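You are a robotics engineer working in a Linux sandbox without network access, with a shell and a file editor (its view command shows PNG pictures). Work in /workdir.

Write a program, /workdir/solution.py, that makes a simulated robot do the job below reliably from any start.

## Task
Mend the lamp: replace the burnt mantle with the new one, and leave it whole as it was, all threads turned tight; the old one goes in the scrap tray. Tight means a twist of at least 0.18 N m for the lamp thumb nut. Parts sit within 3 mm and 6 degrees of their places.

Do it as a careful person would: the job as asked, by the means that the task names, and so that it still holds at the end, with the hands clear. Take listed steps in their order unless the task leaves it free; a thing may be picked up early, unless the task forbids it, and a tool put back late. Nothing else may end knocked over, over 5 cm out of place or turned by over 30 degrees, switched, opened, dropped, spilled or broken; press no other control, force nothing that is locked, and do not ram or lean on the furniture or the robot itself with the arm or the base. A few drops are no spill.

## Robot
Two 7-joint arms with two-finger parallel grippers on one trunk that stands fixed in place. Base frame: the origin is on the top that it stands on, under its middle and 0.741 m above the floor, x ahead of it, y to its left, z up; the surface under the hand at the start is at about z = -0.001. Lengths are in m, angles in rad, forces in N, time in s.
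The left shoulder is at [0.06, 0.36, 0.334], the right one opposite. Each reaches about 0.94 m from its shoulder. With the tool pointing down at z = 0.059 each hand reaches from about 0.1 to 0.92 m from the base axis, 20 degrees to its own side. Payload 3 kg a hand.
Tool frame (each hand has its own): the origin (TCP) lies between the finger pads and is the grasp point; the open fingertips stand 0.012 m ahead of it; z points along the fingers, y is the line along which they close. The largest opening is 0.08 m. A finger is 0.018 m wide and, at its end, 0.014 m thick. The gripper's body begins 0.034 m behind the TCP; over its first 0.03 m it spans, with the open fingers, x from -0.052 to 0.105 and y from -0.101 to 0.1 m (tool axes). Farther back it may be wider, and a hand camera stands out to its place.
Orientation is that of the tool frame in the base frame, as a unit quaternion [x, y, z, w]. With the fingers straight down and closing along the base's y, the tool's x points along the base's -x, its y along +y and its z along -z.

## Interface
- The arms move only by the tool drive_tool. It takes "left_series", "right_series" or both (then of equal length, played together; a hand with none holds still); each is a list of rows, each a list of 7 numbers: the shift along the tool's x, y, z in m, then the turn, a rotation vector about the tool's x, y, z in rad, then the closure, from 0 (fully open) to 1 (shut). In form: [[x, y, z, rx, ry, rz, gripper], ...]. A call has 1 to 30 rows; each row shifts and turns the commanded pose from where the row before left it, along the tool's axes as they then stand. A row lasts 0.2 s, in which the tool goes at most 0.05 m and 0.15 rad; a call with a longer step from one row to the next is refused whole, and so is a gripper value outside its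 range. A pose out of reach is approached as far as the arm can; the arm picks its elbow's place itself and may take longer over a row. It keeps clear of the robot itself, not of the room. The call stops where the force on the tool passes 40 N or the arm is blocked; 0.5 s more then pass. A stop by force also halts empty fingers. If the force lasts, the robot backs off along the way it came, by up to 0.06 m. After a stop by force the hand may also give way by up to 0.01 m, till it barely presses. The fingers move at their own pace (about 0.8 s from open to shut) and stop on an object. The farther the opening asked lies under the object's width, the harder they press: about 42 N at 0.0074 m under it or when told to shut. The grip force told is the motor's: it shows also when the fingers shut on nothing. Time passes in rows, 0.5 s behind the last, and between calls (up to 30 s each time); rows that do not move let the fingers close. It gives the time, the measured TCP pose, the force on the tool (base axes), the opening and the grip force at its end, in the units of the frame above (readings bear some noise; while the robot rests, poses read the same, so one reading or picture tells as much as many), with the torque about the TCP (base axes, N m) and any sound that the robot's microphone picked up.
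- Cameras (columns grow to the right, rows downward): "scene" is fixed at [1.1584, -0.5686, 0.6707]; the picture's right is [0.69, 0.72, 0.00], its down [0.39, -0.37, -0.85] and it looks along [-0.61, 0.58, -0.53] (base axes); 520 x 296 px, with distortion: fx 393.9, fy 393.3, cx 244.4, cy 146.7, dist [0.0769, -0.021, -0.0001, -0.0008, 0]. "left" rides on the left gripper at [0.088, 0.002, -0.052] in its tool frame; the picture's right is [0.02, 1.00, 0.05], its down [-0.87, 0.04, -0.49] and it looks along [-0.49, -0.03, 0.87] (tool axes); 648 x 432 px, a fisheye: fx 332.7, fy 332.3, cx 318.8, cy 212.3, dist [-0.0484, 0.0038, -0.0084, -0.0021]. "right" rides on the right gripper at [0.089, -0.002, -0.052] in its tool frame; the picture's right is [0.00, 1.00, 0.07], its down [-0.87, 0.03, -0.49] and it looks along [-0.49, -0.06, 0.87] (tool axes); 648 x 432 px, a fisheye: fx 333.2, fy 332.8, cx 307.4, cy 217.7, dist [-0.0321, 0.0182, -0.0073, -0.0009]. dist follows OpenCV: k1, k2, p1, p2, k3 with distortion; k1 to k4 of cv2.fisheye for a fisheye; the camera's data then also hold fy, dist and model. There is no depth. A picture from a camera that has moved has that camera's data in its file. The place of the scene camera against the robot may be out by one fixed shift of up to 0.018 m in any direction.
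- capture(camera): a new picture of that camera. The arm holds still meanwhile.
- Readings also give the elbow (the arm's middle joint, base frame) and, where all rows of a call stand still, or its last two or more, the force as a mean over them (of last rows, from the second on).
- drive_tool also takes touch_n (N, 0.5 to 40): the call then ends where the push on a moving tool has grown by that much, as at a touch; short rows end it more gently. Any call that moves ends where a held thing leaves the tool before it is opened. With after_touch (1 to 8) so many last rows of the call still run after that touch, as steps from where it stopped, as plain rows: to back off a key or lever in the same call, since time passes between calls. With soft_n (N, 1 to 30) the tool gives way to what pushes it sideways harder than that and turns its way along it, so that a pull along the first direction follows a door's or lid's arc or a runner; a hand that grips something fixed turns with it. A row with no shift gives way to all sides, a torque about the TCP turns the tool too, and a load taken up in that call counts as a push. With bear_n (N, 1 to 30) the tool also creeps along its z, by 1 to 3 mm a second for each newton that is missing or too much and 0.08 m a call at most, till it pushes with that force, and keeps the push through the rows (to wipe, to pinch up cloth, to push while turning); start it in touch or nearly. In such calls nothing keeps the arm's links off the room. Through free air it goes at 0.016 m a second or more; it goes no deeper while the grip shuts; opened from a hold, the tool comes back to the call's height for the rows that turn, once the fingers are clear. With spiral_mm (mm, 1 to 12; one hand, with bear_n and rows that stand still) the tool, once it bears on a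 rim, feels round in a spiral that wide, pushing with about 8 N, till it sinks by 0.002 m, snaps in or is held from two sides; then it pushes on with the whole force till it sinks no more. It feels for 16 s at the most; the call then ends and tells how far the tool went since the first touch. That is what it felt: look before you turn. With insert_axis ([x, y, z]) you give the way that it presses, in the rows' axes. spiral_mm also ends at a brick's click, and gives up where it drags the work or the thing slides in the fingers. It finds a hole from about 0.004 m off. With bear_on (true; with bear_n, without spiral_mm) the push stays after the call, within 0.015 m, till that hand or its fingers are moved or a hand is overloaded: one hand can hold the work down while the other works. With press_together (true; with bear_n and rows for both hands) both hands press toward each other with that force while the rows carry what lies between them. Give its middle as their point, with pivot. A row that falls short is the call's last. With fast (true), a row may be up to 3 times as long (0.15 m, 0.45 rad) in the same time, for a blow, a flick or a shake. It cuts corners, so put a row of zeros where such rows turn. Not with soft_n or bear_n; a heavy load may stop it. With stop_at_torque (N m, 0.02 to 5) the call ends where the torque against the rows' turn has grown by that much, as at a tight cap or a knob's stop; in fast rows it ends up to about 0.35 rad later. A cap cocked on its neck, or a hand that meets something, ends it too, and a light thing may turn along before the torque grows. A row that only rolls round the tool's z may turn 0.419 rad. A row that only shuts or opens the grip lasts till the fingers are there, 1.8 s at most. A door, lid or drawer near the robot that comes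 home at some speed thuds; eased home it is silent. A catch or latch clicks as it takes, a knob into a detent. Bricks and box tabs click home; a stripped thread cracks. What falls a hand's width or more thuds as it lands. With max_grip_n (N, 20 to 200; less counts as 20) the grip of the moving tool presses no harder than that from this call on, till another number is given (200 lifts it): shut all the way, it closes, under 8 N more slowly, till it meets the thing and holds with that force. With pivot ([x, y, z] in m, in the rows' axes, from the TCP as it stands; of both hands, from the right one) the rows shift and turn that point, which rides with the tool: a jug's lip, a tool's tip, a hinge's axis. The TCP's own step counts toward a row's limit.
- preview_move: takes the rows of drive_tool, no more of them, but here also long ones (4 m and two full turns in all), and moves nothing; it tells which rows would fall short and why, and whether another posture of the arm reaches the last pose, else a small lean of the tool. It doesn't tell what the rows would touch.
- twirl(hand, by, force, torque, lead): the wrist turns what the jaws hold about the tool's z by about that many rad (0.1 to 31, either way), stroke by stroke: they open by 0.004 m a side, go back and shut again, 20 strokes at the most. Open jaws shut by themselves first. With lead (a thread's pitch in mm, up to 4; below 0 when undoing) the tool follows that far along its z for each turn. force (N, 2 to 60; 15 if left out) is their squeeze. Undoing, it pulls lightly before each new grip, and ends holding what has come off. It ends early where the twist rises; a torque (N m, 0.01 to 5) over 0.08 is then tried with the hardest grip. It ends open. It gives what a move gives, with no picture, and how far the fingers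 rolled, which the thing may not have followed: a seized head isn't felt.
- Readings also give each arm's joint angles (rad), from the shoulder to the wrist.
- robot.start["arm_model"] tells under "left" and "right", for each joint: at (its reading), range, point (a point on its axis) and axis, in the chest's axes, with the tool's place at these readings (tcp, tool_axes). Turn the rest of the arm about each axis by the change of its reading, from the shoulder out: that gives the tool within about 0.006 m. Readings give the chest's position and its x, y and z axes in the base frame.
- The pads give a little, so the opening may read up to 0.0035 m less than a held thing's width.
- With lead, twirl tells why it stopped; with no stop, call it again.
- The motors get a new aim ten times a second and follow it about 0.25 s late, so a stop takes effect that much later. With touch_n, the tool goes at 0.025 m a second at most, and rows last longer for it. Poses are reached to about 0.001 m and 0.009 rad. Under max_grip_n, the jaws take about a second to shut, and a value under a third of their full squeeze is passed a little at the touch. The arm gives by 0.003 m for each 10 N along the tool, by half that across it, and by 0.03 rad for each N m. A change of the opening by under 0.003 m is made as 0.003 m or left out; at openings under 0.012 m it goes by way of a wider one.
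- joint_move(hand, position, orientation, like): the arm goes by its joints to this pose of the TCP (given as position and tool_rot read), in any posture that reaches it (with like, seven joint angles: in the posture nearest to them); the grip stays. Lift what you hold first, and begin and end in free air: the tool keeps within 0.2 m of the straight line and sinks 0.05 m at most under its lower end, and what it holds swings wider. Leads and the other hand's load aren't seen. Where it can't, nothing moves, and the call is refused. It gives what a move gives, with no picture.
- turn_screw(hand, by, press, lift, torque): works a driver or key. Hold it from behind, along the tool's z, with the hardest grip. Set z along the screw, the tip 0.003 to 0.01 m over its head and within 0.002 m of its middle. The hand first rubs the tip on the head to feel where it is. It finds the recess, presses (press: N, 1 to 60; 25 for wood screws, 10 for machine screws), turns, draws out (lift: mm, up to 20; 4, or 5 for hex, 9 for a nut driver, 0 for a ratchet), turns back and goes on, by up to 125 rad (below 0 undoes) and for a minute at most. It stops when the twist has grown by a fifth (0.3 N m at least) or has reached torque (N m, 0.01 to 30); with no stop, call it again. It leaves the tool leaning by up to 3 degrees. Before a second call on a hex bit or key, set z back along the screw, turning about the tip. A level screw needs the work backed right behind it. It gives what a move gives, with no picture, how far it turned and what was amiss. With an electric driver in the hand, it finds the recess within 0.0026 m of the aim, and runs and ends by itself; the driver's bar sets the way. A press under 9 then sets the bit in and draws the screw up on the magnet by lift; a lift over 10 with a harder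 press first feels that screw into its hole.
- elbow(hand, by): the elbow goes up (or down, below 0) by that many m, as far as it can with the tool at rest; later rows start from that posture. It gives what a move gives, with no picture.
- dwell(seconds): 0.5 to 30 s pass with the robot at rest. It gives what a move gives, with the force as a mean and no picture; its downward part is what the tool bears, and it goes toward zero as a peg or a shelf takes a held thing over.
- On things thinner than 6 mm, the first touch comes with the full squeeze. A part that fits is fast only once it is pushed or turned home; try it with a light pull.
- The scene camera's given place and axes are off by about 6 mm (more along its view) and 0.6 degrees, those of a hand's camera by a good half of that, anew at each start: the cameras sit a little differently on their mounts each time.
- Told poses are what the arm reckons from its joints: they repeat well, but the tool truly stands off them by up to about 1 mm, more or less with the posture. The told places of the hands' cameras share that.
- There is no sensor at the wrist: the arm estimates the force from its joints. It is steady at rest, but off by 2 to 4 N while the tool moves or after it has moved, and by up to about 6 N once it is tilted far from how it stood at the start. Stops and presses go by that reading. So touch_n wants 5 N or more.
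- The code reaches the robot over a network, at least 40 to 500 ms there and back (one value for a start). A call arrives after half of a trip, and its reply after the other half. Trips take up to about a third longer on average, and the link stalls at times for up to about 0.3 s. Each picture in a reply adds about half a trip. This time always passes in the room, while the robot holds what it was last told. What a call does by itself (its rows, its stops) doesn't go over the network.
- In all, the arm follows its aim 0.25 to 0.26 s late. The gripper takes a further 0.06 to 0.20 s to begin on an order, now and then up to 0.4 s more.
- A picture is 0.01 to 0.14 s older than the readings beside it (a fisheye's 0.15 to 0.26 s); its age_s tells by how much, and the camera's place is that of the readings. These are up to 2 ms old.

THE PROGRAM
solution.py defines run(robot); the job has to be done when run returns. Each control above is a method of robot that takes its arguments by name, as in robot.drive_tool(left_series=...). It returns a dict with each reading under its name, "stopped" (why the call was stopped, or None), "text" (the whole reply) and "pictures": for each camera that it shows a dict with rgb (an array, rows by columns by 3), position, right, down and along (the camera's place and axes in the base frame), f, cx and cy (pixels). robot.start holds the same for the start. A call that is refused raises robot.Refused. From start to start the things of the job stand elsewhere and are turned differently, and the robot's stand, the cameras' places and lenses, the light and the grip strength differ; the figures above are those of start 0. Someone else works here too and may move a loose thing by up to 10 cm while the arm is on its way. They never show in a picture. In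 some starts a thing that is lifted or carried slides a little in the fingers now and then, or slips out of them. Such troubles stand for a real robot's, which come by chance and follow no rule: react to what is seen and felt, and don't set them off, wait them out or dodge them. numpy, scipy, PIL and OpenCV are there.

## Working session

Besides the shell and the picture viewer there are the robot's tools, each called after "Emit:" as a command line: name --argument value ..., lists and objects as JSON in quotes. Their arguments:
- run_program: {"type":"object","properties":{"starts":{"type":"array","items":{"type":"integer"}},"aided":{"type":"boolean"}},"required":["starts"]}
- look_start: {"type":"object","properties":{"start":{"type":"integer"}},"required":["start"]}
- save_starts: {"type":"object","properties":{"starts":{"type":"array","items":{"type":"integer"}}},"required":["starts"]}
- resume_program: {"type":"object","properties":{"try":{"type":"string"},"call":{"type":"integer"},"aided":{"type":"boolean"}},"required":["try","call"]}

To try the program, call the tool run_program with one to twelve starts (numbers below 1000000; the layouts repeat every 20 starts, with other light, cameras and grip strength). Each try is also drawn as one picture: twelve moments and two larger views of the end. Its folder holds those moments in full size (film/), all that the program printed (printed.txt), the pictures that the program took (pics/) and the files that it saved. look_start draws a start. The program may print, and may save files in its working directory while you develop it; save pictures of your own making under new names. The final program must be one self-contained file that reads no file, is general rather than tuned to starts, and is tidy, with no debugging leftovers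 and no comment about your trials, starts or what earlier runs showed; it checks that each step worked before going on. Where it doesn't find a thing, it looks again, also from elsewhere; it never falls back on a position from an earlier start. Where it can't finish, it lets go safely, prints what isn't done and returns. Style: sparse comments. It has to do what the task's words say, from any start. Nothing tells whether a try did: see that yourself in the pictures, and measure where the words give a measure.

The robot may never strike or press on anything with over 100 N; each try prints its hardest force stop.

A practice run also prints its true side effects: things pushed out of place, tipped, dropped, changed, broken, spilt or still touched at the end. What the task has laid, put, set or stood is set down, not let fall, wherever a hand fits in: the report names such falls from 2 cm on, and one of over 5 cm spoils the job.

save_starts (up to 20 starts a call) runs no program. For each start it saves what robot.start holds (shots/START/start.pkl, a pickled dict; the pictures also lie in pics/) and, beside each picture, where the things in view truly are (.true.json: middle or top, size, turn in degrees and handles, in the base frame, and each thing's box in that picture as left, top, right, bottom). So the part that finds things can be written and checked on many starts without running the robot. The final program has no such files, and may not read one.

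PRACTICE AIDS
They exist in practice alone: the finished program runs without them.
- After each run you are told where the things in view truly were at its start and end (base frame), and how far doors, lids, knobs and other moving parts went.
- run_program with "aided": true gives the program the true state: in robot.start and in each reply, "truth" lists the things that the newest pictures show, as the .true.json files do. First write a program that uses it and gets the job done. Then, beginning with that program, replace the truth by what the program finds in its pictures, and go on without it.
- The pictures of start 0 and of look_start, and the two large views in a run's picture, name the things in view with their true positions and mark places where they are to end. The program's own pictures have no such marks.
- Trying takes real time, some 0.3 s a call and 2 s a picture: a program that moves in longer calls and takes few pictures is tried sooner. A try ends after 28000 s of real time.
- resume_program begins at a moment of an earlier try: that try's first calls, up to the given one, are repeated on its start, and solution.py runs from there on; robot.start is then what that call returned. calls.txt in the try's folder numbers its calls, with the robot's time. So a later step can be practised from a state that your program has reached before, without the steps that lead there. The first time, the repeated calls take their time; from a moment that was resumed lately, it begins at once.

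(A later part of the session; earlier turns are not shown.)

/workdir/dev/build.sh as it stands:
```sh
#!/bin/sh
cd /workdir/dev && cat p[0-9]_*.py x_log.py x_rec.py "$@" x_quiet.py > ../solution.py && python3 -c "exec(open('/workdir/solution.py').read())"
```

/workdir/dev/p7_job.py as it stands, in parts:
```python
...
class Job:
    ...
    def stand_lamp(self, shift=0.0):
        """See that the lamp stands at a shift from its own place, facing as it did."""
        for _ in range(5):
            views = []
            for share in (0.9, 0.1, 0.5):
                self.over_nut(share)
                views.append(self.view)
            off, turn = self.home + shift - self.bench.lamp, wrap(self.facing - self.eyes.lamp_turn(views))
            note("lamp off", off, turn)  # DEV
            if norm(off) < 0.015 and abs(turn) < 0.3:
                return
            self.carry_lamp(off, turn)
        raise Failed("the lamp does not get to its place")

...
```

```bash
cd /workdir/dev && cat p6*.py; ls ../runs | tail -14; grep -h "lamp off" ../runs/051_*/notes.txt | head -40
```

```text
# ---------------------------------------------------------------- finding things

Sight = namedtuple("Sight", "score place")
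score_of = attrgetter("score")


def lamp_solids(foot, scale, fitted):
    return [Solid(form, Place(foot), scale) for form in (TANK, ROD)] + [
        Solid(FORMS[part], Place(foot + scale * part.seat * UP + off), scale) for part, off in fitted.items()]


def spots(middle, reach, step, yaws=(0,), size=1):
    around = np.arange(-reach, reach + step / 2, step)
    return grid(middle[0] + around, middle[1] + around, [middle[2]], yaws, [size])


class Eyes:
    """Keeps the bench up to date from pictures."""

    MIDDLE = np.array([0.5, 0.0, -0.004])
    LEVEL = np.eye(3)[:2]
    TANK_PAIRS = ring_pairs(0.04, 0.044, 0.066)
    # For each part its colour, how finely to look for it, and its figures standing and lying.
    FIGURES = {NUT: (BRASS, 0.006, [ring_pairs(0.01, 0.008, 0.021, 8)]),
               HOOD: (BLUE, 0.012, [ring_pairs(0.012, 0.022, 0.052)]),
               GLOBE: (PALE, 0.002, [np.hstack([ring_pairs(0.068, 0.0265, r, 8) for r in (0.021, 0.032)]),
                                     ring_pairs(0.03, 0.02, 0.05)]),
               BURNT: (DARK, 0.005, [ring_pairs(0.02, 0.006, 0.028, 8)]),
               FRESH: (PALE, 0.005, [ring_pairs(0.04, 0.0075, 0.018, 8), ring_pairs(0.015, 0.007, 0.028, 8)])}
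    # How well a part has to match to tell it from the rest of the lamp, and from things on the table.
    ON_LAMP = {NUT: 0.35, HOOD: 0.43, GLOBE: 0.53, BURNT: 0.27, FRESH: 0.2}
    ON_TABLE = {NUT: 0.6, HOOD: 0.7, GLOBE: 0.47, BURNT: 0.62, FRESH: 0.62}

    def __init__(self, robot, bench):
        self.robot, self.bench = robot, bench
        self.mounts = {"left": np.zeros(6), "right": np.zeros(6)}
        self.sightings = []
        self.calibration = np.zeros(23)

    def capture(self, arm=None):
        time.sleep(0.3)
        camera = arm.hand if arm else "scene"
        view = View(self.robot.capture(camera=camera)["pictures"][camera], arm)
        if arm:
            view.correct(self.mounts[camera])
        return view

    def solid(self, part, place):
        return Solid(FORMS[part], place, self.bench.scale)

    def lamp_solids(self):
        return lamp_solids(self.bench.lamp, self.bench.scale, self.bench.fitted)

    # -- first sight

    def survey(self, scene, views):
        """Find everything in views of both hands by turns; gives the name of what is missing."""
        self.spot_lamp([scene, *views])
        if sum(self.sight_lamp(view, 0.02, (-0.05, 0, 0.05)) for view in views) < 2:
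            return "lamp"
        self.calibrate()
        for view in views:
            view.correct(self.mounts[view.hand])
        self.bench.table = Table(zip(views[2:], views[4:]), self.bench.lamp[2])
        if not self.spot_leaflet([scene, *views]):
            return "leaflet"
        if not self.tray(views):
            return "scrap tray"
        return None if self.part(views, FRESH) else FRESH.name

    def spot_lamp(self, views):
        pairs = np.hstack([self.TANK_PAIRS, ring_pairs(0.147, 0.031, 0.05)])
        guesses = spots(self.MIDDLE, 0.5, 0.015, size=1.07)
        _, found = locate(views, BLUE, pairs, guesses, (0.015, 0.015, 0, 0, 0.05), 3)[0]
        self.bench.lamp, self.bench.scale = found[:3], found[4] + 0.02
        self.calibration[:4] = *(found[:3] - self.MIDDLE), self.bench.scale - 1.07
        self.sightings = []

    def sight_lamp(self, view, reach=0.007, growths=(0,)):
        """Keep the outlines of the untouched lamp for the calibration."""
        bench = self.bench

        def model(x):
            return lamp_solids(bench.lamp + x[:3], bench.scale + x[3],
                               {**bench.fitted, NUT: bench.fitted[NUT] + x[4] * UP})

        fits = []
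        for grown in growths:
            x = np.array([0, 0, -0.15 * grown, grown, 0])
            x[:3] += sweep(view, model(x), view.R.T[:2], reach)
            fits.append(fit(view, model, (0.01, 0.01, 0.01, 0.03, 0.002), x))
        best = max(fits, key=score_of)
        note("   sight %.2f" % best.score, 1e3 * best.x)  # DEV
        if best.score > 0.3:
            self.sightings += best.outlines
        return best.score > 0.3

    def calibrate(self):
        """Fit the lamp's place and size together with how the cameras sit on the hands."""
        bench = self.bench

        def misfit(x):
            bench.lamp, bench.scale = self.MIDDLE + x[:3], 1.07 + x[3]
            bench.fitted = {**dict(zip((BURNT, GLOBE, HOOD), x[4:10].reshape(3, 2) @ self.LEVEL)), NUT: x[10] * UP}
            self.mounts = {"left": x[11:17], "right": x[17:]}
            for view in {outline.view for _, outline in self.sightings}:
                view.correct(self.mounts[view.hand])
            solids = self.lamp_solids()
            return np.concatenate([outline.misfit(solids[i]) for i, outline in self.sightings])

        spread = np.array([1, 1, 0.006, 0.08] + [0.0005] * 6 + [0.0015] + ([0.003] * 3 + [0.004] * 3) * 2)
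        weights = 0.15 * np.concatenate([outline.weights for _, outline in self.sightings])
        self.calibration = adjust(misfit, weights, self.calibration, spread, (50, 10, 3, 1, 0.6, 0.6))
        misfit(self.calibration)

    def spot_leaflet(self, views):
        lean = spin([np.pi / 3, 0, 0])

        def board(bands, count):
            return (frame_pairs(np.array([0.5, 0.365, 0]), bands, count) + [0, 0.365, 0]) @ lean.T

        def faces(view, trials):
            return (unit(view.p - trials[:, :3]) * (spin(trials[:, 3:4] * UP) @ lean[:, 2])).sum(1) > 0.15

        guesses = spots(self.bench.on_table(self.MIDDLE), 0.55, 0.04, np.arange(24) * np.pi / 12, 0.425)
        guesses = guesses[((guesses[:, :3] - self.bench.lamp) * heading(guesses[:, 3] + np.pi / 2)).sum(1) > 0]
        _, rough = locate(views, PAPER, board((0.015, 0.05, 0.12), 5), guesses,
                          (0.04, 0.04, 0, 0.26, 0), 4, faces)[0]
        guesses = rough + grid(*[np.arange(-n, n + 1) for n in (4, 4, 0, 2, 3)]) * [0.008, 0.008, 0, 0.04, 0.01]
        score, found = locate(views, PAPER, board((0.005, 0.012, 0.025), 20), guesses,
                              (0.012, 0.012, 0, 0.06, 0.012), 1, faces)[0]
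        note("   leaflet %.2f" % score, found)  # DEV
        self.bench.leaflet = leaflet_blocks(found[:3], *found[3:])
        return score > 0.8

    # -- later looks

    def tray(self, views):
        bench = self.bench
        middle, reach = (bench.tray.middle, 0.16) if bench.tray else (self.MIDDLE, 0.52)
        guesses = spots(bench.on_table(middle), reach, 0.02, np.arange(4) * np.pi / 4)
        score, found = locate(views, RED, frame_pairs(TRAY, (0.004, 0.01, 0.02), 4) + 1.6 * TRAY[2] * UP,
                              guesses, (0.02, 0.02, 0, 0.6, 0), 3)[0]
        note("   tray %.2f" % score, found)  # DEV
        if score > 0.2 * len(views):
            bench.tray = Block(found[:3] + TRAY[2] * UP, spin(found[3] * UP), TRAY)
        return score > 0.2 * len(views)

    def lamp_turn(self, views):
        """The direction of the red knob on the tank."""
        guesses = spots(self.bench.lamp, 0, 1, np.arange(0, 2 * np.pi, 0.1), self.bench.scale)
        return locate(views, RED, ring_pairs(0.062, 0.005, 0.013) + [0.037, 0, 0], guesses, (0, 0, 0, 0.1, 0))[0][1][3]

    def fit_lamp(self, view, foot, enough=0.3):
        """Measure where the lamp stands, near `foot`, and how its topmost part sits."""
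        bench = self.bench
        top = [None, *bench.fitted][-1]

        def model(x):
            fitted = {part: x[2:] if part is top else off for part, off in bench.fitted.items()}
            return lamp_solids(foot + x[:2] @ self.LEVEL, bench.scale, fitted)

        x = np.append([0, 0], bench.fitted.get(top, 0 * UP))
        x[:2] = sweep(view, model(x), self.LEVEL, 0.009)[:2]
        if top:
            *below, topmost = model(x)
            x[2:] += sweep(view, [topmost], UP[None], 0.012, below)
        play = 0.00003 if top is NUT else 0.0004
        found = fit(view, model, (0.005, 0.005, play, play, 0.005), x)
        note("   lamp %.2f" % found.score, found.scores, 1e3 * found.x)  # DEV
        if found.score < enough:
            return None
        bench.lamp = foot + found.x[:2] @ self.LEVEL
        if top and found.scores[-1] > 0.3:
            bench.fitted[top] = found.x[2:]
        return found

    def lamp(self, view):
        found = self.fit_lamp(view, self.bench.lamp)
        if not found:
            guesses = spots(self.bench.lamp, 0.15, 0.015, size=self.bench.scale)
            for _, spot in locate([view], BLUE, self.TANK_PAIRS, guesses, (0.015, 0.015, 0, 0, 0), 4):
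                found = found or self.fit_lamp(view, spot[:3], 0.45)
        return found

    def on_lamp(self, view, part):
        """Find a part that was let go over the lamp on the rod, at whatever height."""
        bench = self.bench
        if norm(bench.loose[part].foot - bench.lamp) > 0.04:
            return False
        for height in np.arange(0, bench.scale * (ROD_TOP - part.seat) + 0.01, 0.02):
            bench.fitted[part] = height * UP
            found = self.fit_lamp(view, bench.lamp)
            if found and found.scores[-1] > self.ON_LAMP[part] and bench.fitted[part][2] > -part.doubt:
                del bench.loose[part]
                return True
        del bench.fitted[part]
        return False

    def resting(self, part, point, tilt, turn):
        """A part at rest on the table with its middle over a point."""
        place = Place(0 * UP, np.cos(tilt) * UP + np.sin(tilt) * heading(turn))
        height = self.bench.floor(point) + self.solid(part, place).depth()
        return Place(at_height(point - self.bench.middle(part, place), height), place.axis)

    def settled(self, part, place):
        """The way of resting that is nearest to a place."""
        (x, y, z), tilts = place.axis, np.radians(part.tilts)
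        tilt = tilts[np.argmin(np.abs(np.cos(tilts) - z))]
        return self.resting(part, self.bench.middle(part, place), tilt, np.arctan2(y, x))

    def beside_lamp(self, view, trials):
        rays = unit(trials[:, :3] + 0.02 * UP - view.p)
        stack = self.bench.lamp + self.bench.scale * np.outer((0.045, 0.08, 0.11, 0.14, 0.17), UP)
        return (norm(np.cross(rays[:, None], stack - view.p)) > [0.062] + [0.042] * 4).all(1)

    def likely_places(self, views, part):
        bench = self.bench
        middle, reach, points = self.MIDDLE, 0.5, []
        if part in bench.loose:
            yield self.settled(part, bench.loose[part])
            middle, reach = bench.middle(part, bench.loose[part]), 0.3
            points.append(middle)
        colour, step, figures = self.FIGURES[part]
        guesses = spots(bench.on_table(middle), reach, step, size=bench.scale)
        guesses = guesses[clearance(guesses[:, None, :3], 0, bench.obstacles("tray", *bench.loose)) > 0]
        for pairs in figures:
            found = locate(views, colour, pairs, guesses, (step, step, 0, 0, 0), 6, self.beside_lamp)
            points += [spot[:3] for _, spot in found]
        turns = np.arange(12) * np.pi / (12 if part in LIKE_ENDED else 6)
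        for tilt, point in itertools.product(np.radians(part.tilts), points):
            for turn in turns if np.sin(tilt) > 0.1 else [0]:
                yield self.resting(part, point, tilt, turn)

    def fit_loose(self, view, part, place):
        middle = self.bench.middle(part, place)

        def moved(x):
            turn = spin(x[3] * UP)
            return Place(middle + x[:3] + turn @ (place.foot - middle), turn @ place.axis)

        hiders = self.lamp_solids()
        x = np.append(sweep(view, [self.solid(part, place)], self.LEVEL, 0.012, hiders), 0)
        found = fit(view, lambda x: [self.solid(part, moved(x))], (0.01, 0.01, 0.001, 0.2), x, hiders)
        taken = any(norm(self.bench.middle(other, at) - middle - found.x[:3]) < 0.02
                    for other, at in self.bench.loose.items() if other is not part)
        return Sight(0 if taken else found.score, moved(found.x))

    def contrast(self, view, part, place):
        """How much more of its colour a part's silhouette holds than what surrounds it."""
        solid = self.solid(part, place)
        border = cv2.convexHull(np.float32(view.project(solid.world(solid.contour(view.p)[0]))))[:, 0]
        middle, colour = view.project(self.bench.middle(part, place)), view.colours[self.FIGURES[part][0]]
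        inner, outer = (view.sample(colour, middle + share * (border - middle)) for share in (0.6, 1.4))
        return np.nan_to_num(np.tanh(inner - outer)).mean()

    def best_coloured(self, view, part, sights):
        """Of places with a faint outline, the one that the colours bear out."""

        def merit(sight):
            return sight.score * (1 + self.contrast(view, part, sight.place))

        places = [sight.place for sight in sorted(sights, key=merit)[-4:]]
        if part is NUT:
            places += [self.bench.reversed(part, place) for place in places]
        best = max((self.fit_loose(view, part, self.settled(part, place)) for place in places), key=merit)
        note("   faint", part.name, "%.2f %.2f" % (best.score, merit(best)), *best.place)  # DEV
        return best.place if merit(best) > self.ON_TABLE[part] else None

    def part(self, views, part):
        """Find a loose part where it was last, or else around there, standing or fallen."""
        sights = []
        for place in self.likely_places(views, part):
            # Of several views two have to agree.
            sights.append(sorted((self.fit_loose(view, part, place) for view in views), key=score_of)[-2:][0])
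            score, place = sights[-1]
            if score > (0.62 if len(views) == 1 else 0.46):
                note("   part", part.name, "%.2f" % score, *place)  # DEV
                break
        else:
            place = len(views) == 1 and self.best_coloured(views[0], part, sights)
        if place:
            self.bench.record(part, place)
        return place

    def scrapped(self, view):
        """Find the burnt mantle as a gap in the red of the tray, however it lies."""
        bench = self.bench
        guesses = spots(bench.on_table(bench.tray.middle), 0.08, 0.005, size=bench.scale)
        guesses = guesses[bench.over_tray(guesses[:, :3], 0.01)]
        score, found = locate([view], RED, ring_pairs(0.015, 0.022, 0.006), guesses, (0.002, 0.002, 0, 0, 0))[0]
        note("   scrapped %.2f" % score, found)  # DEV
        if score > 0.55:
            bench.loose[BURNT] = Place(found[:3])
        return score > 0.55

    def anywhere(self, view, part):
        return self.on_lamp(view, part) or (part is BURNT and self.scrapped(view)) or self.part([view], part)

    def held(self, view, part, grip):
        """How a part now sits in the fingers; small changes are averaged in, large ones need a clear sight."""

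        def slid(x):
            turn = spin([x[3], x[4], 0])
            return Place(turn @ grip.foot + x[:3], turn @ grip.axis)

        def model(x):
            return [self.solid(part, slid(x).carried_by(view.tool))]

        best = Sight(0.3, grip)
        for tipped in (0, 0.1, -0.1, 0.2, -0.2):
            x = np.array([0, 0, 0, 0, tipped], float)
            x[:3] = sweep(view, model(x), view.tool.R.T[::2], 0.01) @ view.tool.R
            found = fit(view, model, (0.003, 0.0005, 0.003, 0.002, 0.03), x)
            note("   held", part.name, "%.2f" % found.score, 1e3 * found.x[:3], np.degrees(found.x[3:]))  # DEV
            if norm(found.x[:3]) > 0.0015 or abs(found.x[4]) > 0.025:
                best = max(best, Sight(found.score - 0.12, slid(found.x)), key=score_of)
            else:
                best = max(best, Sight(found.score, slid(found.x / 2)), key=score_of)
            if best.score > 0.55:
                break
        view.load = [self.solid(part, best.place.carried_by(view.tool))]
        return best.place
050_start501
050_start519
051_start603
051_start604
051_start605
051_start606
051_start607
051_start608
051_start609
051_start610
051_start611
051_start612
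051_start616
051_start617
 642.1 #389 lamp off [-0.0014  0.002   0.    ] 0.1549999999999998
 612.2 #410 lamp off [-0.002   0.0015  0.    ] 0.010000000000001563
 564.3 #361 lamp off [-0.0009  0.0002  0.    ] 0.004999999999999893
 648.5 #354 lamp off [ 0.0001 -0.0002  0.    ] -0.07500000000000018
 678.6 #462 lamp off [-0.0032  0.0026  0.    ] 0.28000000000000025
 557.1 #341 lamp off [ 0.     -0.0006  0.    ] -0.06500000000000039
 583.2 #347 lamp off [-0.0044 -0.0022  0.    ] 0.08000000000000007
 567.2 #335 lamp off [-0.0012 -0.004   0.    ] 0.18000000000000016
 681.2 #343 lamp off [-0.0023 -0.0001  0.    ] 0.1999999999999993
 585.1 #401 lamp off [-0.0026  0.0008  0.    ] 0.03000000000000025
 684.0 #399 lamp off [-0.0004  0.0006  0.    ] -0.08999999999999986
  91.3 #39 lamp off [ 0.03   -0.0521  0.    ] -0.0600000000000005
 122.8 #66 lamp off [-0.0003 -0.0002  0.    ] -0.03500000000000014
 609.0 #385 lamp off [-0.0301  0.0498  0.    ] -0.019999999999999574
 638.7 #410 lamp off [-0.0006  0.0004  0.    ] 0.08499999999999908
```

```bash
cd /workdir && ls runs/051_start607 runs/051_start612; cat runs/051_start612/printed.txt | tail; cat dev/brief.py; cat dev/twists.py
```

```text
runs/051_start607:
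calls.txt
film
film.png
log.pkl
notes.txt
pics
printed.txt
solution.py
start.pkl
table.npy

runs/051_start612:
calls.txt
film
film.png
log.pkl
notes.txt
pics
printed.txt
solution.py
start.pkl
table.npy
import sys,re,glob
keys=sys.argv[2].split(',') if len(sys.argv)>2 else ['ASTRAY','SEARCH','AGAIN','!','carried']
for d in sorted(glob.glob('/workdir/runs/%s*'%sys.argv[1])):
    print('==',d.split('/')[-1], open(d+'/printed.txt').read()[-600:].strip())
    try: L=open(d+'/notes.txt').read().split('\n')
    except: continue
    for l in L:
        if any(k in l for k in keys) and 'torque grew' not in l: print(re.sub(' +',' ',l)[:190])
import glob,re,sys
for d in sorted(glob.glob('/workdir/runs/%s*'%sys.argv[1])):
    N=open(d+'/notes.txt').read()
    print(d.split('start')[-1],' '.join(('u' if a[0]=='-' else '')+b for a,b in re.findall(r'twist (\S+): (\S+)',N)),'| shorts',N.count(' short '),'carry',N.count('carried'), re.findall(r'rss (\d+) end, cpu (\d+)',N))
```

View /workdir/runs/051_start612/film.png

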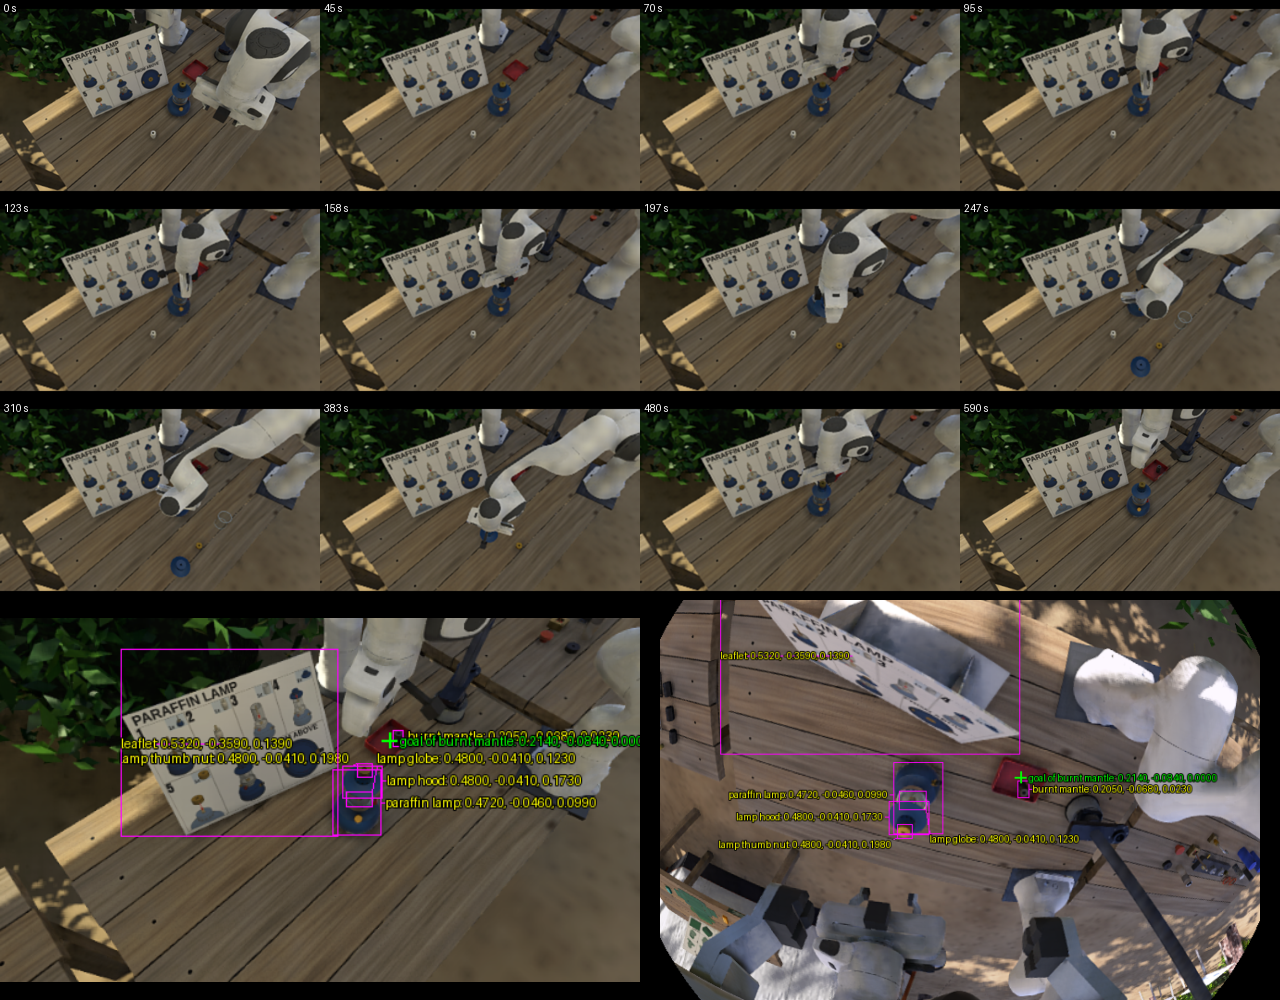

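```bash
cd /workdir && for s in 612 616; do echo == $s; awk '/STEP fitting the new mantle/,/STEP fitting the globe/' runs/051_start$s/notes.txt | tail -12 | cut -c1-170; done; ls runs/051_start612/film; cat dev/x_log.py dev/x_rec.py dev/x_quiet.py
```

```text
== 612
 309.7 #193    touch 10.4 mm [-1.1298 -0.5182] [ 2.3 -0.5 -0.1] 0.0248
 310.4 #194    nudge 7.5 mm [-1.5  0.6  1.3]
 312.4 #195    touch 0.3 mm [-0.5298 -0.1182] [ 0.  -0.8 -0.6] 0.0248
 312.4 #196    held new mantle 0.47 [-0.3658 -0.4674  0.2919] [-0.0018 -0.0047]
 312.4 #196    held new mantle 0.47 [-0.3455 -0.4714  0.2831] [-0.0024 -0.0312]
 312.4 #196    held new mantle 0.47 [-0.3431 -0.4693  0.3063] [-0.0021  0.0924]
 312.4 #196    held new mantle 0.47 [-0.3299 -0.4708  0.2952] [-0.0023  0.0768]
 312.4 #196    held new mantle 0.47 [-0.3873 -0.4651  0.2948] [-0.0022 -0.0603]
 312.4 #196    lamp 0.63 [0.7701 0.2245] [0.2182 0.0739 0.     0.     0.    ]
 312.4 #196    short 0.1 2
 315.9 #199    lamp 0.66 [0.8675 0.391  0.4815] [-0.3156 -0.1014 -0.0964 -0.179   0.251 ]
 315.9 #199 rss 335 STEP fitting the globe
== 616
 372.0 #208    held new mantle 0.75 [-0.2744 -0.5985  0.728 ] [-0.0008  0.7442]
 372.0 #208    lamp 0.70 [0.6965 0.    ] [-0.4268 -0.1435  0.      0.      0.    ]
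 390.0 #214    touch -0.3 mm [0.3301 0.4265] [-1.6 -2.4  1.6] 0.0264
 390.0 #215    held new mantle 0.31 [ 1.2995  0.3062 -0.2881] [-0.0006  0.0933]
 390.0 #215    held new mantle 0.24 [ 4.2198  0.06   -0.8304] [0.0054 4.8246]
 390.0 #215    held new mantle 0.33 [ 0.9063  0.3145 -0.1347] [-0.0007  0.0483]
 390.0 #215    held new mantle 0.33 [ 0.7394  0.3282 -0.0419] [-0.0011  0.2208]
 390.0 #215    held new mantle 0.34 [0.5935 0.3115 0.0537] [-0.0016  0.3999]
 390.0 #215    lamp 0.49 [0.6227 0.1269] [ 0.3367 -0.2281  0.      0.      0.    ]
 390.0 #215    short -0.0 0
 394.1 #218    lamp 0.71 [0.8692 0.267  0.396 ] [-0.0449  0.3885  0.526  -0.7092  0.4606]
 394.1 #218 rss 353 STEP fitting the globe
00_0s.png
01_45s.png
02_70s.png
03_95s.png
04_123s.png
05_158s.png
06_197s.png
07_247s.png
08_310s.png
09_383s.png
10_480s.png
11_590s.png

import pickle, copy, time
np.set_printoptions(precision=4, suppress=True, linewidth=200)
NOW = [0.0]
CALLS = [0]
LASTT = [{}]
def note(*a):
    print("%6.1f #%d" % (NOW[0], CALLS[0]), *a)
TRUE = {"thumb nut": "lamp thumb nut", "hood": "lamp hood", "globe": "lamp globe", "burnt mantle": "burnt mantle", "new mantle": "new mantle"}
def truth(r):
    t = r.get('truth') or []
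    t = t['things'] if isinstance(t, dict) else t
    return {x['name']: x for x in t}
class Spy:
    def __init__(s, robot):
        s._r = robot; s.start = robot.start; s.Refused = robot.Refused
    def __getattr__(s, name):
        f = getattr(s._r, name)
        def call(**k):
            r = f(**k); CALLS[0] += 1
            NOW[0] = r.get('t', NOW[0]); LASTT[0] = truth(r)
            if name != 'capture':
                extra = [l[:170] for l in r['text'].split('\n') if l and not l.startswith(('left', 'right', 'chest', 't:', 'stops so far', 'every row is')) and 'changed by as much' not in l]
                if extra: note('      !', name, ' | '.join(extra))
            return r
        return call
_run = run
def run(robot):
    _run(Spy(robot))
    note('end, cpu %.0f' % time.process_time())

LOG = []
_capture = Eyes.capture
def capture(self, arm=None):
    import traceback
    v = _capture(self, arm); j = JOB[0]; b = self.bench
    tag = '/'.join(f.name for f in traceback.extract_stack() if hasattr(Job, f.name) and f.name not in ('look', 'search', 'transfer'))
    LOG.append(dict(n=CALLS[0], tag=tag, hand=arm.hand if arm else 'scene', t=NOW[0], T=LASTT[0], held=j.held and j.held.name, grip=j.grip and tuple(j.grip), state=state_of(j),
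                    **(dict(p=arm.pose.p, R=arm.pose.R, yaw=arm.pose.yaw, width=arm.width, q=arm.joints) if arm else {})))
    pickle.dump(LOG, open('log.pkl', 'wb'))
    if b.table and not TAB: TAB.append(1); np.save('table.npy', np.float16(b.table.depth))
    return v
Eyes.capture = capture
JOB = []; TAB = []
def state_of(j):
    b = j.bench
    return copy.deepcopy(dict(scale=b.scale, lamp=b.lamp, tray=b.tray and tuple(b.tray), leaflet=b.leaflet and [tuple(x) for x in b.leaflet], fitted={p.name: o for p, o in b.fitted.items()},
                loose={p.name: tuple(o) for p, o in b.loose.items()}, mounts=j.eyes.mounts, home=j.home, facing=j.facing, hand=j.arm.hand, held=j.held and j.held.name, grip=j.grip and tuple(j.grip)))
_init = Job.__init__
def init(self, robot):
    _init(self, robot); JOB.append(self); pickle.dump(robot.start, open('start.pkl', 'wb'))
Job.__init__ = init

_note=note; LINES=[]
def note(*a):
    LINES.append('%6.1f #%d '%(NOW[0],CALLS[0])+('rss %d '%(__import__('resource').getrusage(0).ru_maxrss//1024) if str(a[0])[:3] in ('STE','end') else '')+' '.join(map(str,a))); open('notes.txt','w').write('\n'.join(LINES)+'\n')
```

```bash
cd /workdir && awk '/STEP tightening/,0' runs/051_start607/notes.txt | grep -E "twist|stroke|lamp off" | cut -c1-170; grep -E "twist " runs/051_start607/notes.txt | head -3
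```

```text
 529.0 #351    stroke 5.10 0.0286 [ 3.1  0.5 -0.5] [ 0.01 -0.13 -0.02]
 544.0 #361    stroke 5.10 0.0286 [-0.1  0.8 -1. ] [ 0.03 -0.07 -0.01]
 558.9 #371    stroke 5.10 0.0279 [ 0.2  1.2 -1.4] [-0.09 -0.14  0.01]
 573.0 #380    stroke 5.10 0.0286 [ 0.7  1.7 -1.1] [-0.07 -0.18  0.04]
 586.3 #388    stroke 5.10 0.0289 [ 1.8 -2.4 -1.5] [-0.03  0.    0.09]
 601.2 #398    stroke 5.10 0.0282 [-0.4  2.5 -1.6] [-0.15 -0.02  0.24]
 617.9 #410    stroke 5.10 0.0279 [ 1.   2.  -1.4] [ 0.1  -0.14  0.09]
 634.6 #422    stroke 2.87 0.0282 [-2.3  0.6 -1.1] [-0.1  -0.11  0.02]
 651.0 #437    twisted [-0.0674  0.3333 -1.4955] 0.0282 [-4.2  3.5 11.8] [0.11 0.01 0.05]
 652.6 #438    twist 0.30: 0.04
 664.3 #450    twisted [ 0.9339 -0.9272 -1.4589] 0.0279 [-1.7  2.4 12.4] [-0.04 -0.01  0.61]
 665.9 #451    twist 0.30: 0.50
 678.6 #462 lamp off [-0.0032  0.0026  0.    ] 0.28000000000000025
  95.4 #42    twist -0.80: -0.03
 652.6 #438    twist 0.30: 0.04
 665.9 #451    twist 0.30: 0.50
```

```bash
cd /workdir/dev && sed -i 's/if norm(off) < 0.015 and abs(turn) < 0.3:/if norm(off) < 0.015 and abs(turn) < 0.2:/' p7_job.py && grep -n "abs(turn) <" p7_job.py && ./build.sh && echo built
```

```text
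547:            if norm(off) < 0.015 and abs(turn) < 0.2:
built
```

Emit:
run_program --starts '[700,701,702,713,714,715,718,719,723,724,725,726]'

```text
start 700: the program ran to its end; ended at 790 s after 427 calls; force stops 0; side effects: none; picture: runs/052_start700/film.png
truly, at the start (base frame, m): paraffin lamp middle [0.543, 0.052, 0.09], turned 66.0 degrees; new mantle middle [0.633, -0.098, 0.019], turned -12.0 degrees; lamp globe middle [0.54, 0.045, 0.111], turned 66.0 degrees; lamp hood middle [0.54, 0.045, 0.156], turned 66.0 degrees; lamp thumb nut middle [0.54, 0.045, 0.179], turned 66.0 degrees; burnt mantle middle [0.54, 0.045, 0.112], turned 66.0 degrees; scrap top [0.836, 0.051, 0.002], turned -8.0 degrees; leaflet middle [0.518, 0.32, 0.141], turned 0.0 degrees
truly, at the end (base frame, m): paraffin lamp middle [0.542, 0.054, 0.09], turned 67.0 degrees; new mantle middle [0.539, 0.047, 0.112], turned 14.0 degrees; lamp globe middle [0.539, 0.047, 0.111], turned 49.0 degrees; lamp hood middle [0.539, 0.047, 0.156], turned 32.0 degrees; lamp thumb nut middle [0.539, 0.047, 0.179], turned 147.0 degrees; burnt mantle middle [0.82, 0.046, 0.023], turned 11.0 degrees; scrap top [0.836, 0.051, 0.002], turned -8.0 degrees; leaflet middle [0.518, 0.32, 0.141], turned 0.0 degrees

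start 701: the program ran to its end; ended at 668 s after 439 calls; force stops 0; side effects: none; picture: runs/052_start701/film.png
truly, at the start (base frame, m): paraffin lamp middle [0.462, -0.045, 0.1], turned 136.0 degrees; new mantle middle [0.596, -0.027, 0.022], turned 108.0 degrees; lamp globe middle [0.468, -0.051, 0.122], turned 136.0 degrees; lamp hood middle [0.468, -0.051, 0.171], turned 136.0 degrees; lamp thumb nut middle [0.468, -0.051, 0.197], turned -2.0 degrees; burnt mantle middle [0.468, -0.051, 0.123], turned 136.0 degrees; scrap top [0.205, -0.068, 0.004], turned 160.0 degrees; leaflet middle [0.429, -0.332, 0.127], turned 170.0 degrees
truly, at the end (base frame, m): paraffin lamp middle [0.463, -0.046, 0.1], turned 135.0 degrees; new mantle middle [0.47, -0.051, 0.123], turned 86.0 degrees; lamp globe middle [0.47, -0.053, 0.122], turned -156.0 degrees; lamp hood middle [0.47, -0.053, 0.171], turned -175.0 degrees; lamp thumb nut middle [0.469, -0.052, 0.196], turned -36.0 degrees; burnt mantle middle [0.207, -0.073, 0.026], turned 144.0 degrees; scrap top [0.205, -0.068, 0.004], turned 160.0 degrees; leaflet middle [0.429, -0.332, 0.127], turned 170.0 degrees

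start 702: the program ran to its end; ended at 729 s after 465 calls; force stops 0; side effects: none; picture: runs/052_start702/film.png
truly, at the start (base frame, m): paraffin lamp middle [0.468, 0.099, 0.096], turned -178.0 degrees; new mantle middle [0.73, -0.014, 0.02], turned 75.0 degrees; lamp globe middle [0.477, 0.099, 0.118], turned -178.0 degrees; lamp hood middle [0.477, 0.099, 0.166], turned -178.0 degrees; lamp thumb nut middle [0.477, 0.099, 0.191], turned -178.0 degrees; burnt mantle middle [0.477, 0.099, 0.119], turned -178.0 degrees; scrap top [0.287, -0.048, 0.001], turned 177.0 degrees; leaflet middle [0.57, -0.214, 0.133], turned -180.0 degrees
truly, at the end (base frame, m): paraffin lamp middle [0.467, 0.1, 0.096], turned -175.0 degrees; new mantle middle [0.476, 0.102, 0.119], turned -53.0 degrees; lamp globe middle [0.476, 0.101, 0.118], turned -167.0 degrees; lamp hood middle [0.476, 0.101, 0.166], turned 99.0 degrees; lamp thumb nut middle [0.476, 0.101, 0.191], turned -23.0 degrees; burnt mantle middle [0.278, -0.032, 0.023], turned -135.0 degrees; scrap top [0.287, -0.048, 0.001], turned 177.0 degrees; leaflet middle [0.57, -0.214, 0.133], turned -180.0 degrees; scrap tray middle [0.287, -0.048, 0.011], turned 177.0 degrees

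start 713: the program ran to its end; ended at 641 s after 457 calls; force stops 0; side effects: none; picture: runs/052_start713/film.png
truly, at the start (base frame, m): paraffin lamp middle [0.515, 0.008, 0.103], turned -23.0 degrees; new mantle middle [0.33, 0.025, 0.022], turned -41.0 degrees; lamp globe middle [0.506, 0.012, 0.127], turned -23.0 degrees; lamp hood middle [0.506, 0.012, 0.178], turned -23.0 degrees; lamp thumb nut middle [0.506, 0.012, 0.204], turned -23.0 degrees; burnt mantle middle [0.506, 0.012, 0.128], turned -23.0 degrees; scrap top [0.758, 0.12, 0.002], turned 23.0 degrees; leaflet middle [0.482, 0.337, 0.132], turned 12.0 degrees
truly, at the end (base frame, m): paraffin lamp middle [0.515, 0.008, 0.103], turned -24.0 degrees; new mantle middle [0.507, 0.012, 0.128], turned -33.0 degrees; lamp globe middle [0.506, 0.012, 0.127], turned -132.0 degrees; lamp hood middle [0.506, 0.012, 0.178], turned -85.0 degrees; lamp thumb nut middle [0.506, 0.012, 0.204], turned 151.0 degrees; burnt mantle middle [0.757, 0.131, 0.025], turned 148.0 degrees; scrap top [0.758, 0.12, 0.002], turned 23.0 degrees; leaflet middle [0.482, 0.337, 0.132], turned 12.0 degrees

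start 714: the program ran to its end; ended at 610 s after 417 calls; force stops 0; side effects: none; picture: runs/052_start714/film.png
truly, at the start (base frame, m): paraffin lamp middle [0.588, -0.045, 0.091], turned -43.0 degrees; new mantle middle [0.433, -0.139, 0.018], turned 73.0 degrees; lamp globe middle [0.581, -0.04, 0.112], turned -43.0 degrees; lamp hood middle [0.581, -0.04, 0.158], turned -43.0 degrees; lamp thumb nut middle [0.581, -0.04, 0.183], turned -130.0 degrees; burnt mantle middle [0.581, -0.04, 0.113], turned -43.0 degrees; scrap top [0.801, 0.065, 0.001], turned 8.0 degrees; leaflet middle [0.462, 0.229, 0.133], turned 8.0 degrees; scrap tray middle [0.801, 0.065, 0.011], turned 8.0 degrees
truly, at the end (base frame, m): paraffin lamp middle [0.588, -0.043, 0.091], turned -39.0 degrees; new mantle middle [0.582, -0.038, 0.113], turned 94.0 degrees; lamp globe middle [0.582, -0.038, 0.112], turned 167.0 degrees; lamp hood middle [0.582, -0.039, 0.158], turned -57.0 degrees; lamp thumb nut middle [0.582, -0.038, 0.181], turned -179.0 degrees; burnt mantle middle [0.795, 0.064, 0.022], turned -95.0 degrees; scrap top [0.801, 0.065, 0.001], turned 8.0 degrees; leaflet middle [0.462, 0.229, 0.133], turned 8.0 degrees; scrap tray middle [0.801, 0.065, 0.011], turned 8.0 degrees

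start 715: the program ran to its end; ended at 715 s after 418 calls; force stops 0; side effects: none; picture: runs/052_start715/film.png
truly, at the start (base frame, m): paraffin lamp middle [0.608, 0.087, 0.091], turned 53.0 degrees; new mantle middle [0.515, -0.105, 0.019], turned 113.0 degrees; lamp globe middle [0.603, 0.081, 0.112], turned 53.0 degrees; lamp hood middle [0.603, 0.081, 0.156], turned 53.0 degrees; lamp thumb nut middle [0.603, 0.081, 0.179], turned 53.0 degrees; burnt mantle middle [0.603, 0.081, 0.113], turned 53.0 degrees; scrap top [0.796, 0.093, 0.003], turned 4.0 degrees; leaflet middle [0.559, 0.288, 0.13], turned 12.0 degrees
truly, at the end (base frame, m): paraffin lamp middle [0.607, 0.089, 0.091], turned 58.0 degrees; new mantle middle [0.603, 0.082, 0.113], turned 138.0 degrees; lamp globe middle [0.603, 0.081, 0.112], turned 15.0 degrees; lamp hood middle [0.603, 0.082, 0.156], turned 84.0 degrees; lamp thumb nut middle [0.603, 0.082, 0.179], turned -112.0 degrees; burnt mantle middle [0.803, 0.097, 0.023], turned -124.0 degrees; scrap top [0.796, 0.093, 0.003], turned 4.0 degrees; leaflet middle [0.559, 0.288, 0.13], turned 12.0 degrees; scrap tray middle [0.796, 0.093, 0.012], turned 4.0 degrees

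start 718: the program ran to its end; ended at 622 s after 399 calls; force stops 0; side effects: none; picture: runs/052_start718/film.png
truly, at the start (base frame, m): paraffin lamp middle [0.496, -0.072, 0.097], turned 44.0 degrees; new mantle middle [0.246, -0.192, 0.016], turned 75.0 degrees; lamp globe middle [0.489, -0.078, 0.121], turned 44.0 degrees; lamp hood middle [0.489, -0.078, 0.172], turned 44.0 degrees; lamp thumb nut middle [0.489, -0.078, 0.198], turned 44.0 degrees; burnt mantle middle [0.489, -0.078, 0.122], turned 44.0 degrees; scrap top [0.729, 0.048, -0.004], turned -3.0 degrees; leaflet middle [0.498, 0.269, 0.134], turned 6.0 degrees; scrap tray middle [0.729, 0.048, 0.006], turned -3.0 degrees
truly, at the end (base frame, m): paraffin lamp middle [0.496, -0.071, 0.097], turned 39.0 degrees; new mantle middle [0.488, -0.077, 0.122], turned 121.0 degrees; lamp globe middle [0.488, -0.078, 0.121], turned 30.0 degrees; lamp hood middle [0.488, -0.077, 0.172], turned 38.0 degrees; lamp thumb nut middle [0.489, -0.077, 0.198], turned -105.0 degrees; burnt mantle middle [0.712, 0.039, 0.02], turned -6.0 degrees; scrap top [0.73, 0.048, -0.004], turned -3.0 degrees

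start 719: the program ran to its end; ended at 807 s after 446 calls; force stops 0; side effects: none; picture: runs/052_start719/film.png
truly, at the start (base frame, m): paraffin lamp middle [0.188, 0.129, 0.085], turned -62.0 degrees; new mantle middle [0.067, 0.24, 0.013], turned 2.0 degrees; lamp globe middle [0.184, 0.137, 0.106], turned -62.0 degrees; lamp hood middle [0.184, 0.137, 0.151], turned -62.0 degrees; lamp thumb nut middle [0.184, 0.137, 0.175], turned -73.0 degrees; burnt mantle middle [0.184, 0.137, 0.107], turned -62.0 degrees; scrap top [0.349, -0.1, -0.004], turned -92.0 degrees; leaflet middle [0.572, 0.272, 0.122], turned -104.0 degrees; scrap tray middle [0.349, -0.1, 0.006], turned -92.0 degrees
truly, at the end (base frame, m): paraffin lamp middle [0.19, 0.129, 0.085], turned -62.0 degrees; new mantle middle [0.186, 0.136, 0.107], turned -9.0 degrees; lamp globe middle [0.185, 0.137, 0.106], turned -71.0 degrees; lamp hood middle [0.185, 0.136, 0.151], turned 31.0 degrees; lamp thumb nut middle [0.186, 0.136, 0.174], turned -153.0 degrees; burnt mantle middle [0.347, -0.1, 0.017], turned -81.0 degrees; scrap top [0.349, -0.1, -0.004], turned -92.0 degrees

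start 723: the program ran to its end; ended at 636 s after 400 calls; force stops 0; side effects: none; picture: runs/052_start723/film.png
truly, at the start (base frame, m): paraffin lamp middle [0.392, -0.011, 0.095], turned 176.0 degrees; new mantle middle [0.613, 0.069, 0.014], turned -168.0 degrees; lamp globe middle [0.401, -0.012, 0.119], turned 176.0 degrees; lamp hood middle [0.401, -0.012, 0.17], turned 176.0 degrees; lamp thumb nut middle [0.401, -0.012, 0.198], turned 0.0 degrees; burnt mantle middle [0.401, -0.012, 0.12], turned 176.0 degrees; scrap top [0.144, -0.029, -0.006], turned 129.0 degrees; leaflet middle [0.431, -0.354, 0.126], turned 138.0 degrees
truly, at the end (base frame, m): paraffin lamp middle [0.391, -0.01, 0.095], turned 174.0 degrees; new mantle middle [0.402, -0.011, 0.12], turned 146.0 degrees; lamp globe middle [0.4, -0.011, 0.119], turned 3.0 degrees; lamp hood middle [0.4, -0.011, 0.17], turned 149.0 degrees; lamp thumb nut middle [0.401, -0.011, 0.196], turned -163.0 degrees; burnt mantle middle [0.148, -0.031, 0.018], turned 88.0 degrees; scrap top [0.144, -0.029, -0.006], turned 129.0 degrees

start 724: the program ran to its end; ended at 630 s after 411 calls; force stops 0; side effects: none; picture: runs/052_start724/film.png
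truly, at the start (base frame, m): paraffin lamp middle [0.509, -0.009, 0.085], turned 50.0 degrees; new mantle middle [0.336, -0.075, 0.014], turned 2.0 degrees; lamp globe middle [0.504, -0.016, 0.106], turned 50.0 degrees; lamp hood middle [0.504, -0.016, 0.151], turned 50.0 degrees; lamp thumb nut middle [0.504, -0.016, 0.174], turned 50.0 degrees; burnt mantle middle [0.504, -0.016, 0.107], turned 50.0 degrees; scrap top [0.714, 0.15, -0.003], turned 10.0 degrees; leaflet middle [0.384, 0.313, 0.135], turned 27.0 degrees; scrap tray middle [0.714, 0.15, 0.006], turned 10.0 degrees
truly, at the end (base frame, m): paraffin lamp middle [0.509, -0.011, 0.085], turned 48.0 degrees; new mantle middle [0.503, -0.016, 0.107], turned 5.0 degrees; lamp globe middle [0.504, -0.017, 0.106], turned -132.0 degrees; lamp hood middle [0.503, -0.017, 0.151], turned 27.0 degrees; lamp thumb nut middle [0.503, -0.017, 0.174], turned 176.0 degrees; burnt mantle middle [0.713, 0.15, 0.017], turned -100.0 degrees; scrap top [0.714, 0.15, -0.003], turned 10.0 degrees; leaflet middle [0.384, 0.313, 0.135], turned 27.0 degrees; scrap tray middle [0.714, 0.15, 0.006], turned 10.0 degrees

start 725: the program ran to its end; ended at 731 s after 411 calls; force stops 0; side effects: none; picture: runs/052_start725/film.png
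truly, at the start (base frame, m): paraffin lamp middle [0.567, -0.095, 0.102], turned -9.0 degrees; new mantle middle [0.48, -0.238, 0.021], turned -19.0 degrees; lamp globe middle [0.557, -0.094, 0.126], turned -9.0 degrees; lamp hood middle [0.557, -0.094, 0.177], turned -9.0 degrees; lamp thumb nut middle [0.557, -0.094, 0.204], turned -171.0 degrees; burnt mantle middle [0.557, -0.094, 0.127], turned -9.0 degrees; scrap top [0.756, 0.087, 0.001], turned 5.0 degrees; leaflet middle [0.386, 0.168, 0.123], turned 26.0 degrees
truly, at the end (base frame, m): paraffin lamp middle [0.566, -0.094, 0.102], turned -14.0 degrees; new mantle middle [0.557, -0.093, 0.127], turned 1.0 degrees; lamp globe middle [0.558, -0.092, 0.126], turned 158.0 degrees; lamp hood middle [0.557, -0.092, 0.177], turned -91.0 degrees; lamp thumb nut middle [0.557, -0.092, 0.203], turned -149.0 degrees; burnt mantle middle [0.74, 0.093, 0.024], turned -158.0 degrees; scrap top [0.756, 0.086, 0.001], turned 5.0 degrees; leaflet middle [0.386, 0.168, 0.123], turned 26.0 degrees

start 726: the program ran to its end; ended at 731 s after 368 calls; force stops 0; side effects: none; picture: runs/052_start726/film.png
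truly, at the start (base frame, m): paraffin lamp middle [0.374, 0.032, 0.091], turned 114.0 degrees; new mantle middle [0.654, -0.037, 0.015], turned -120.0 degrees; lamp globe middle [0.378, 0.024, 0.114], turned 114.0 degrees; lamp hood middle [0.378, 0.024, 0.162], turned 114.0 degrees; lamp thumb nut middle [0.378, 0.024, 0.188], turned -51.0 degrees; burnt mantle middle [0.378, 0.024, 0.115], turned 114.0 degrees; scrap top [0.146, -0.045, -0.003], turned 172.0 degrees; leaflet middle [0.444, -0.293, 0.135], turned 178.0 degrees
truly, at the end (base frame, m): paraffin lamp middle [0.374, 0.032, 0.091], turned 113.0 degrees; new mantle middle [0.379, 0.023, 0.115], turned 174.0 degrees; lamp globe middle [0.378, 0.024, 0.114], turned 54.0 degrees; lamp hood middle [0.378, 0.024, 0.161], turned 71.0 degrees; lamp thumb nut middle [0.378, 0.023, 0.186], turned -172.0 degrees; burnt mantle middle [0.145, -0.058, 0.019], turned 29.0 degrees; scrap top [0.146, -0.045, -0.003], turned 172.0 degrees; leaflet middle [0.444, -0.293, 0.135], turned 178.0 degrees; scrap tray middle [0.146, -0.045, 0.006], turned 172.0 degrees
```

```bash
cd /workdir/dev && python3 brief.py '052' 'SEARCH,AGAIN,!,MISSED,REFUSED'; python3 twists.py 052
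```

```text
== 052_start700 
== 052_start701 
== 052_start702 
 440.8 #279 AGAIN new mantle
== 052_start713 
 437.1 #300 ! drive_tool stopped in row 4 (left hand): the held thing left the tool; the commanded pose is now the measured one
 440.3 #304 AGAIN hood
== 052_start714 
== 052_start715 
== 052_start718 
== 052_start719 
== 052_start723 
== 052_start724 
== 052_start725 
== 052_start726 
 384.9 #189 SEARCH globe
700 u-0.01 -0.05 0.28 0.31 | shorts 4 carry 0 [('345', '88')]
701 u-0.02 0.28 0.30 | shorts 9 carry 3 [('361', '91')]
702 u0.01 0.30 | shorts 12 carry 0 [('342', '91')]
713 u0.03 0.36 | shorts 9 carry 0 [('341', '88')]
714 u0.05 0.02 0.18 0.38 | shorts 7 carry 4 [('353', '86')]
715 u-0.01 0.02 0.23 0.13 0.09 0.20 | shorts 4 carry 6 [('360', '90')]
718 u0.02 0.14 0.36 | shorts 4 carry 0 [('342', '89')]
719 u-0.00 0.01 0.00 -0.02 0.32 | shorts 4 carry 21 [('399', '93')]
723 u-0.02 0.31 | shorts 4 carry 0 [('336', '85')]
724 u0.06 0.36 | shorts 4 carry 9 [('353', '86')]
725 u0.01 -0.01 0.28 0.17 0.26 | shorts 4 carry 3 [('353', '85')]
726 u0.01 0.01 -0.02 0.49 | shorts 4 carry 0 [('346', '107')]
```

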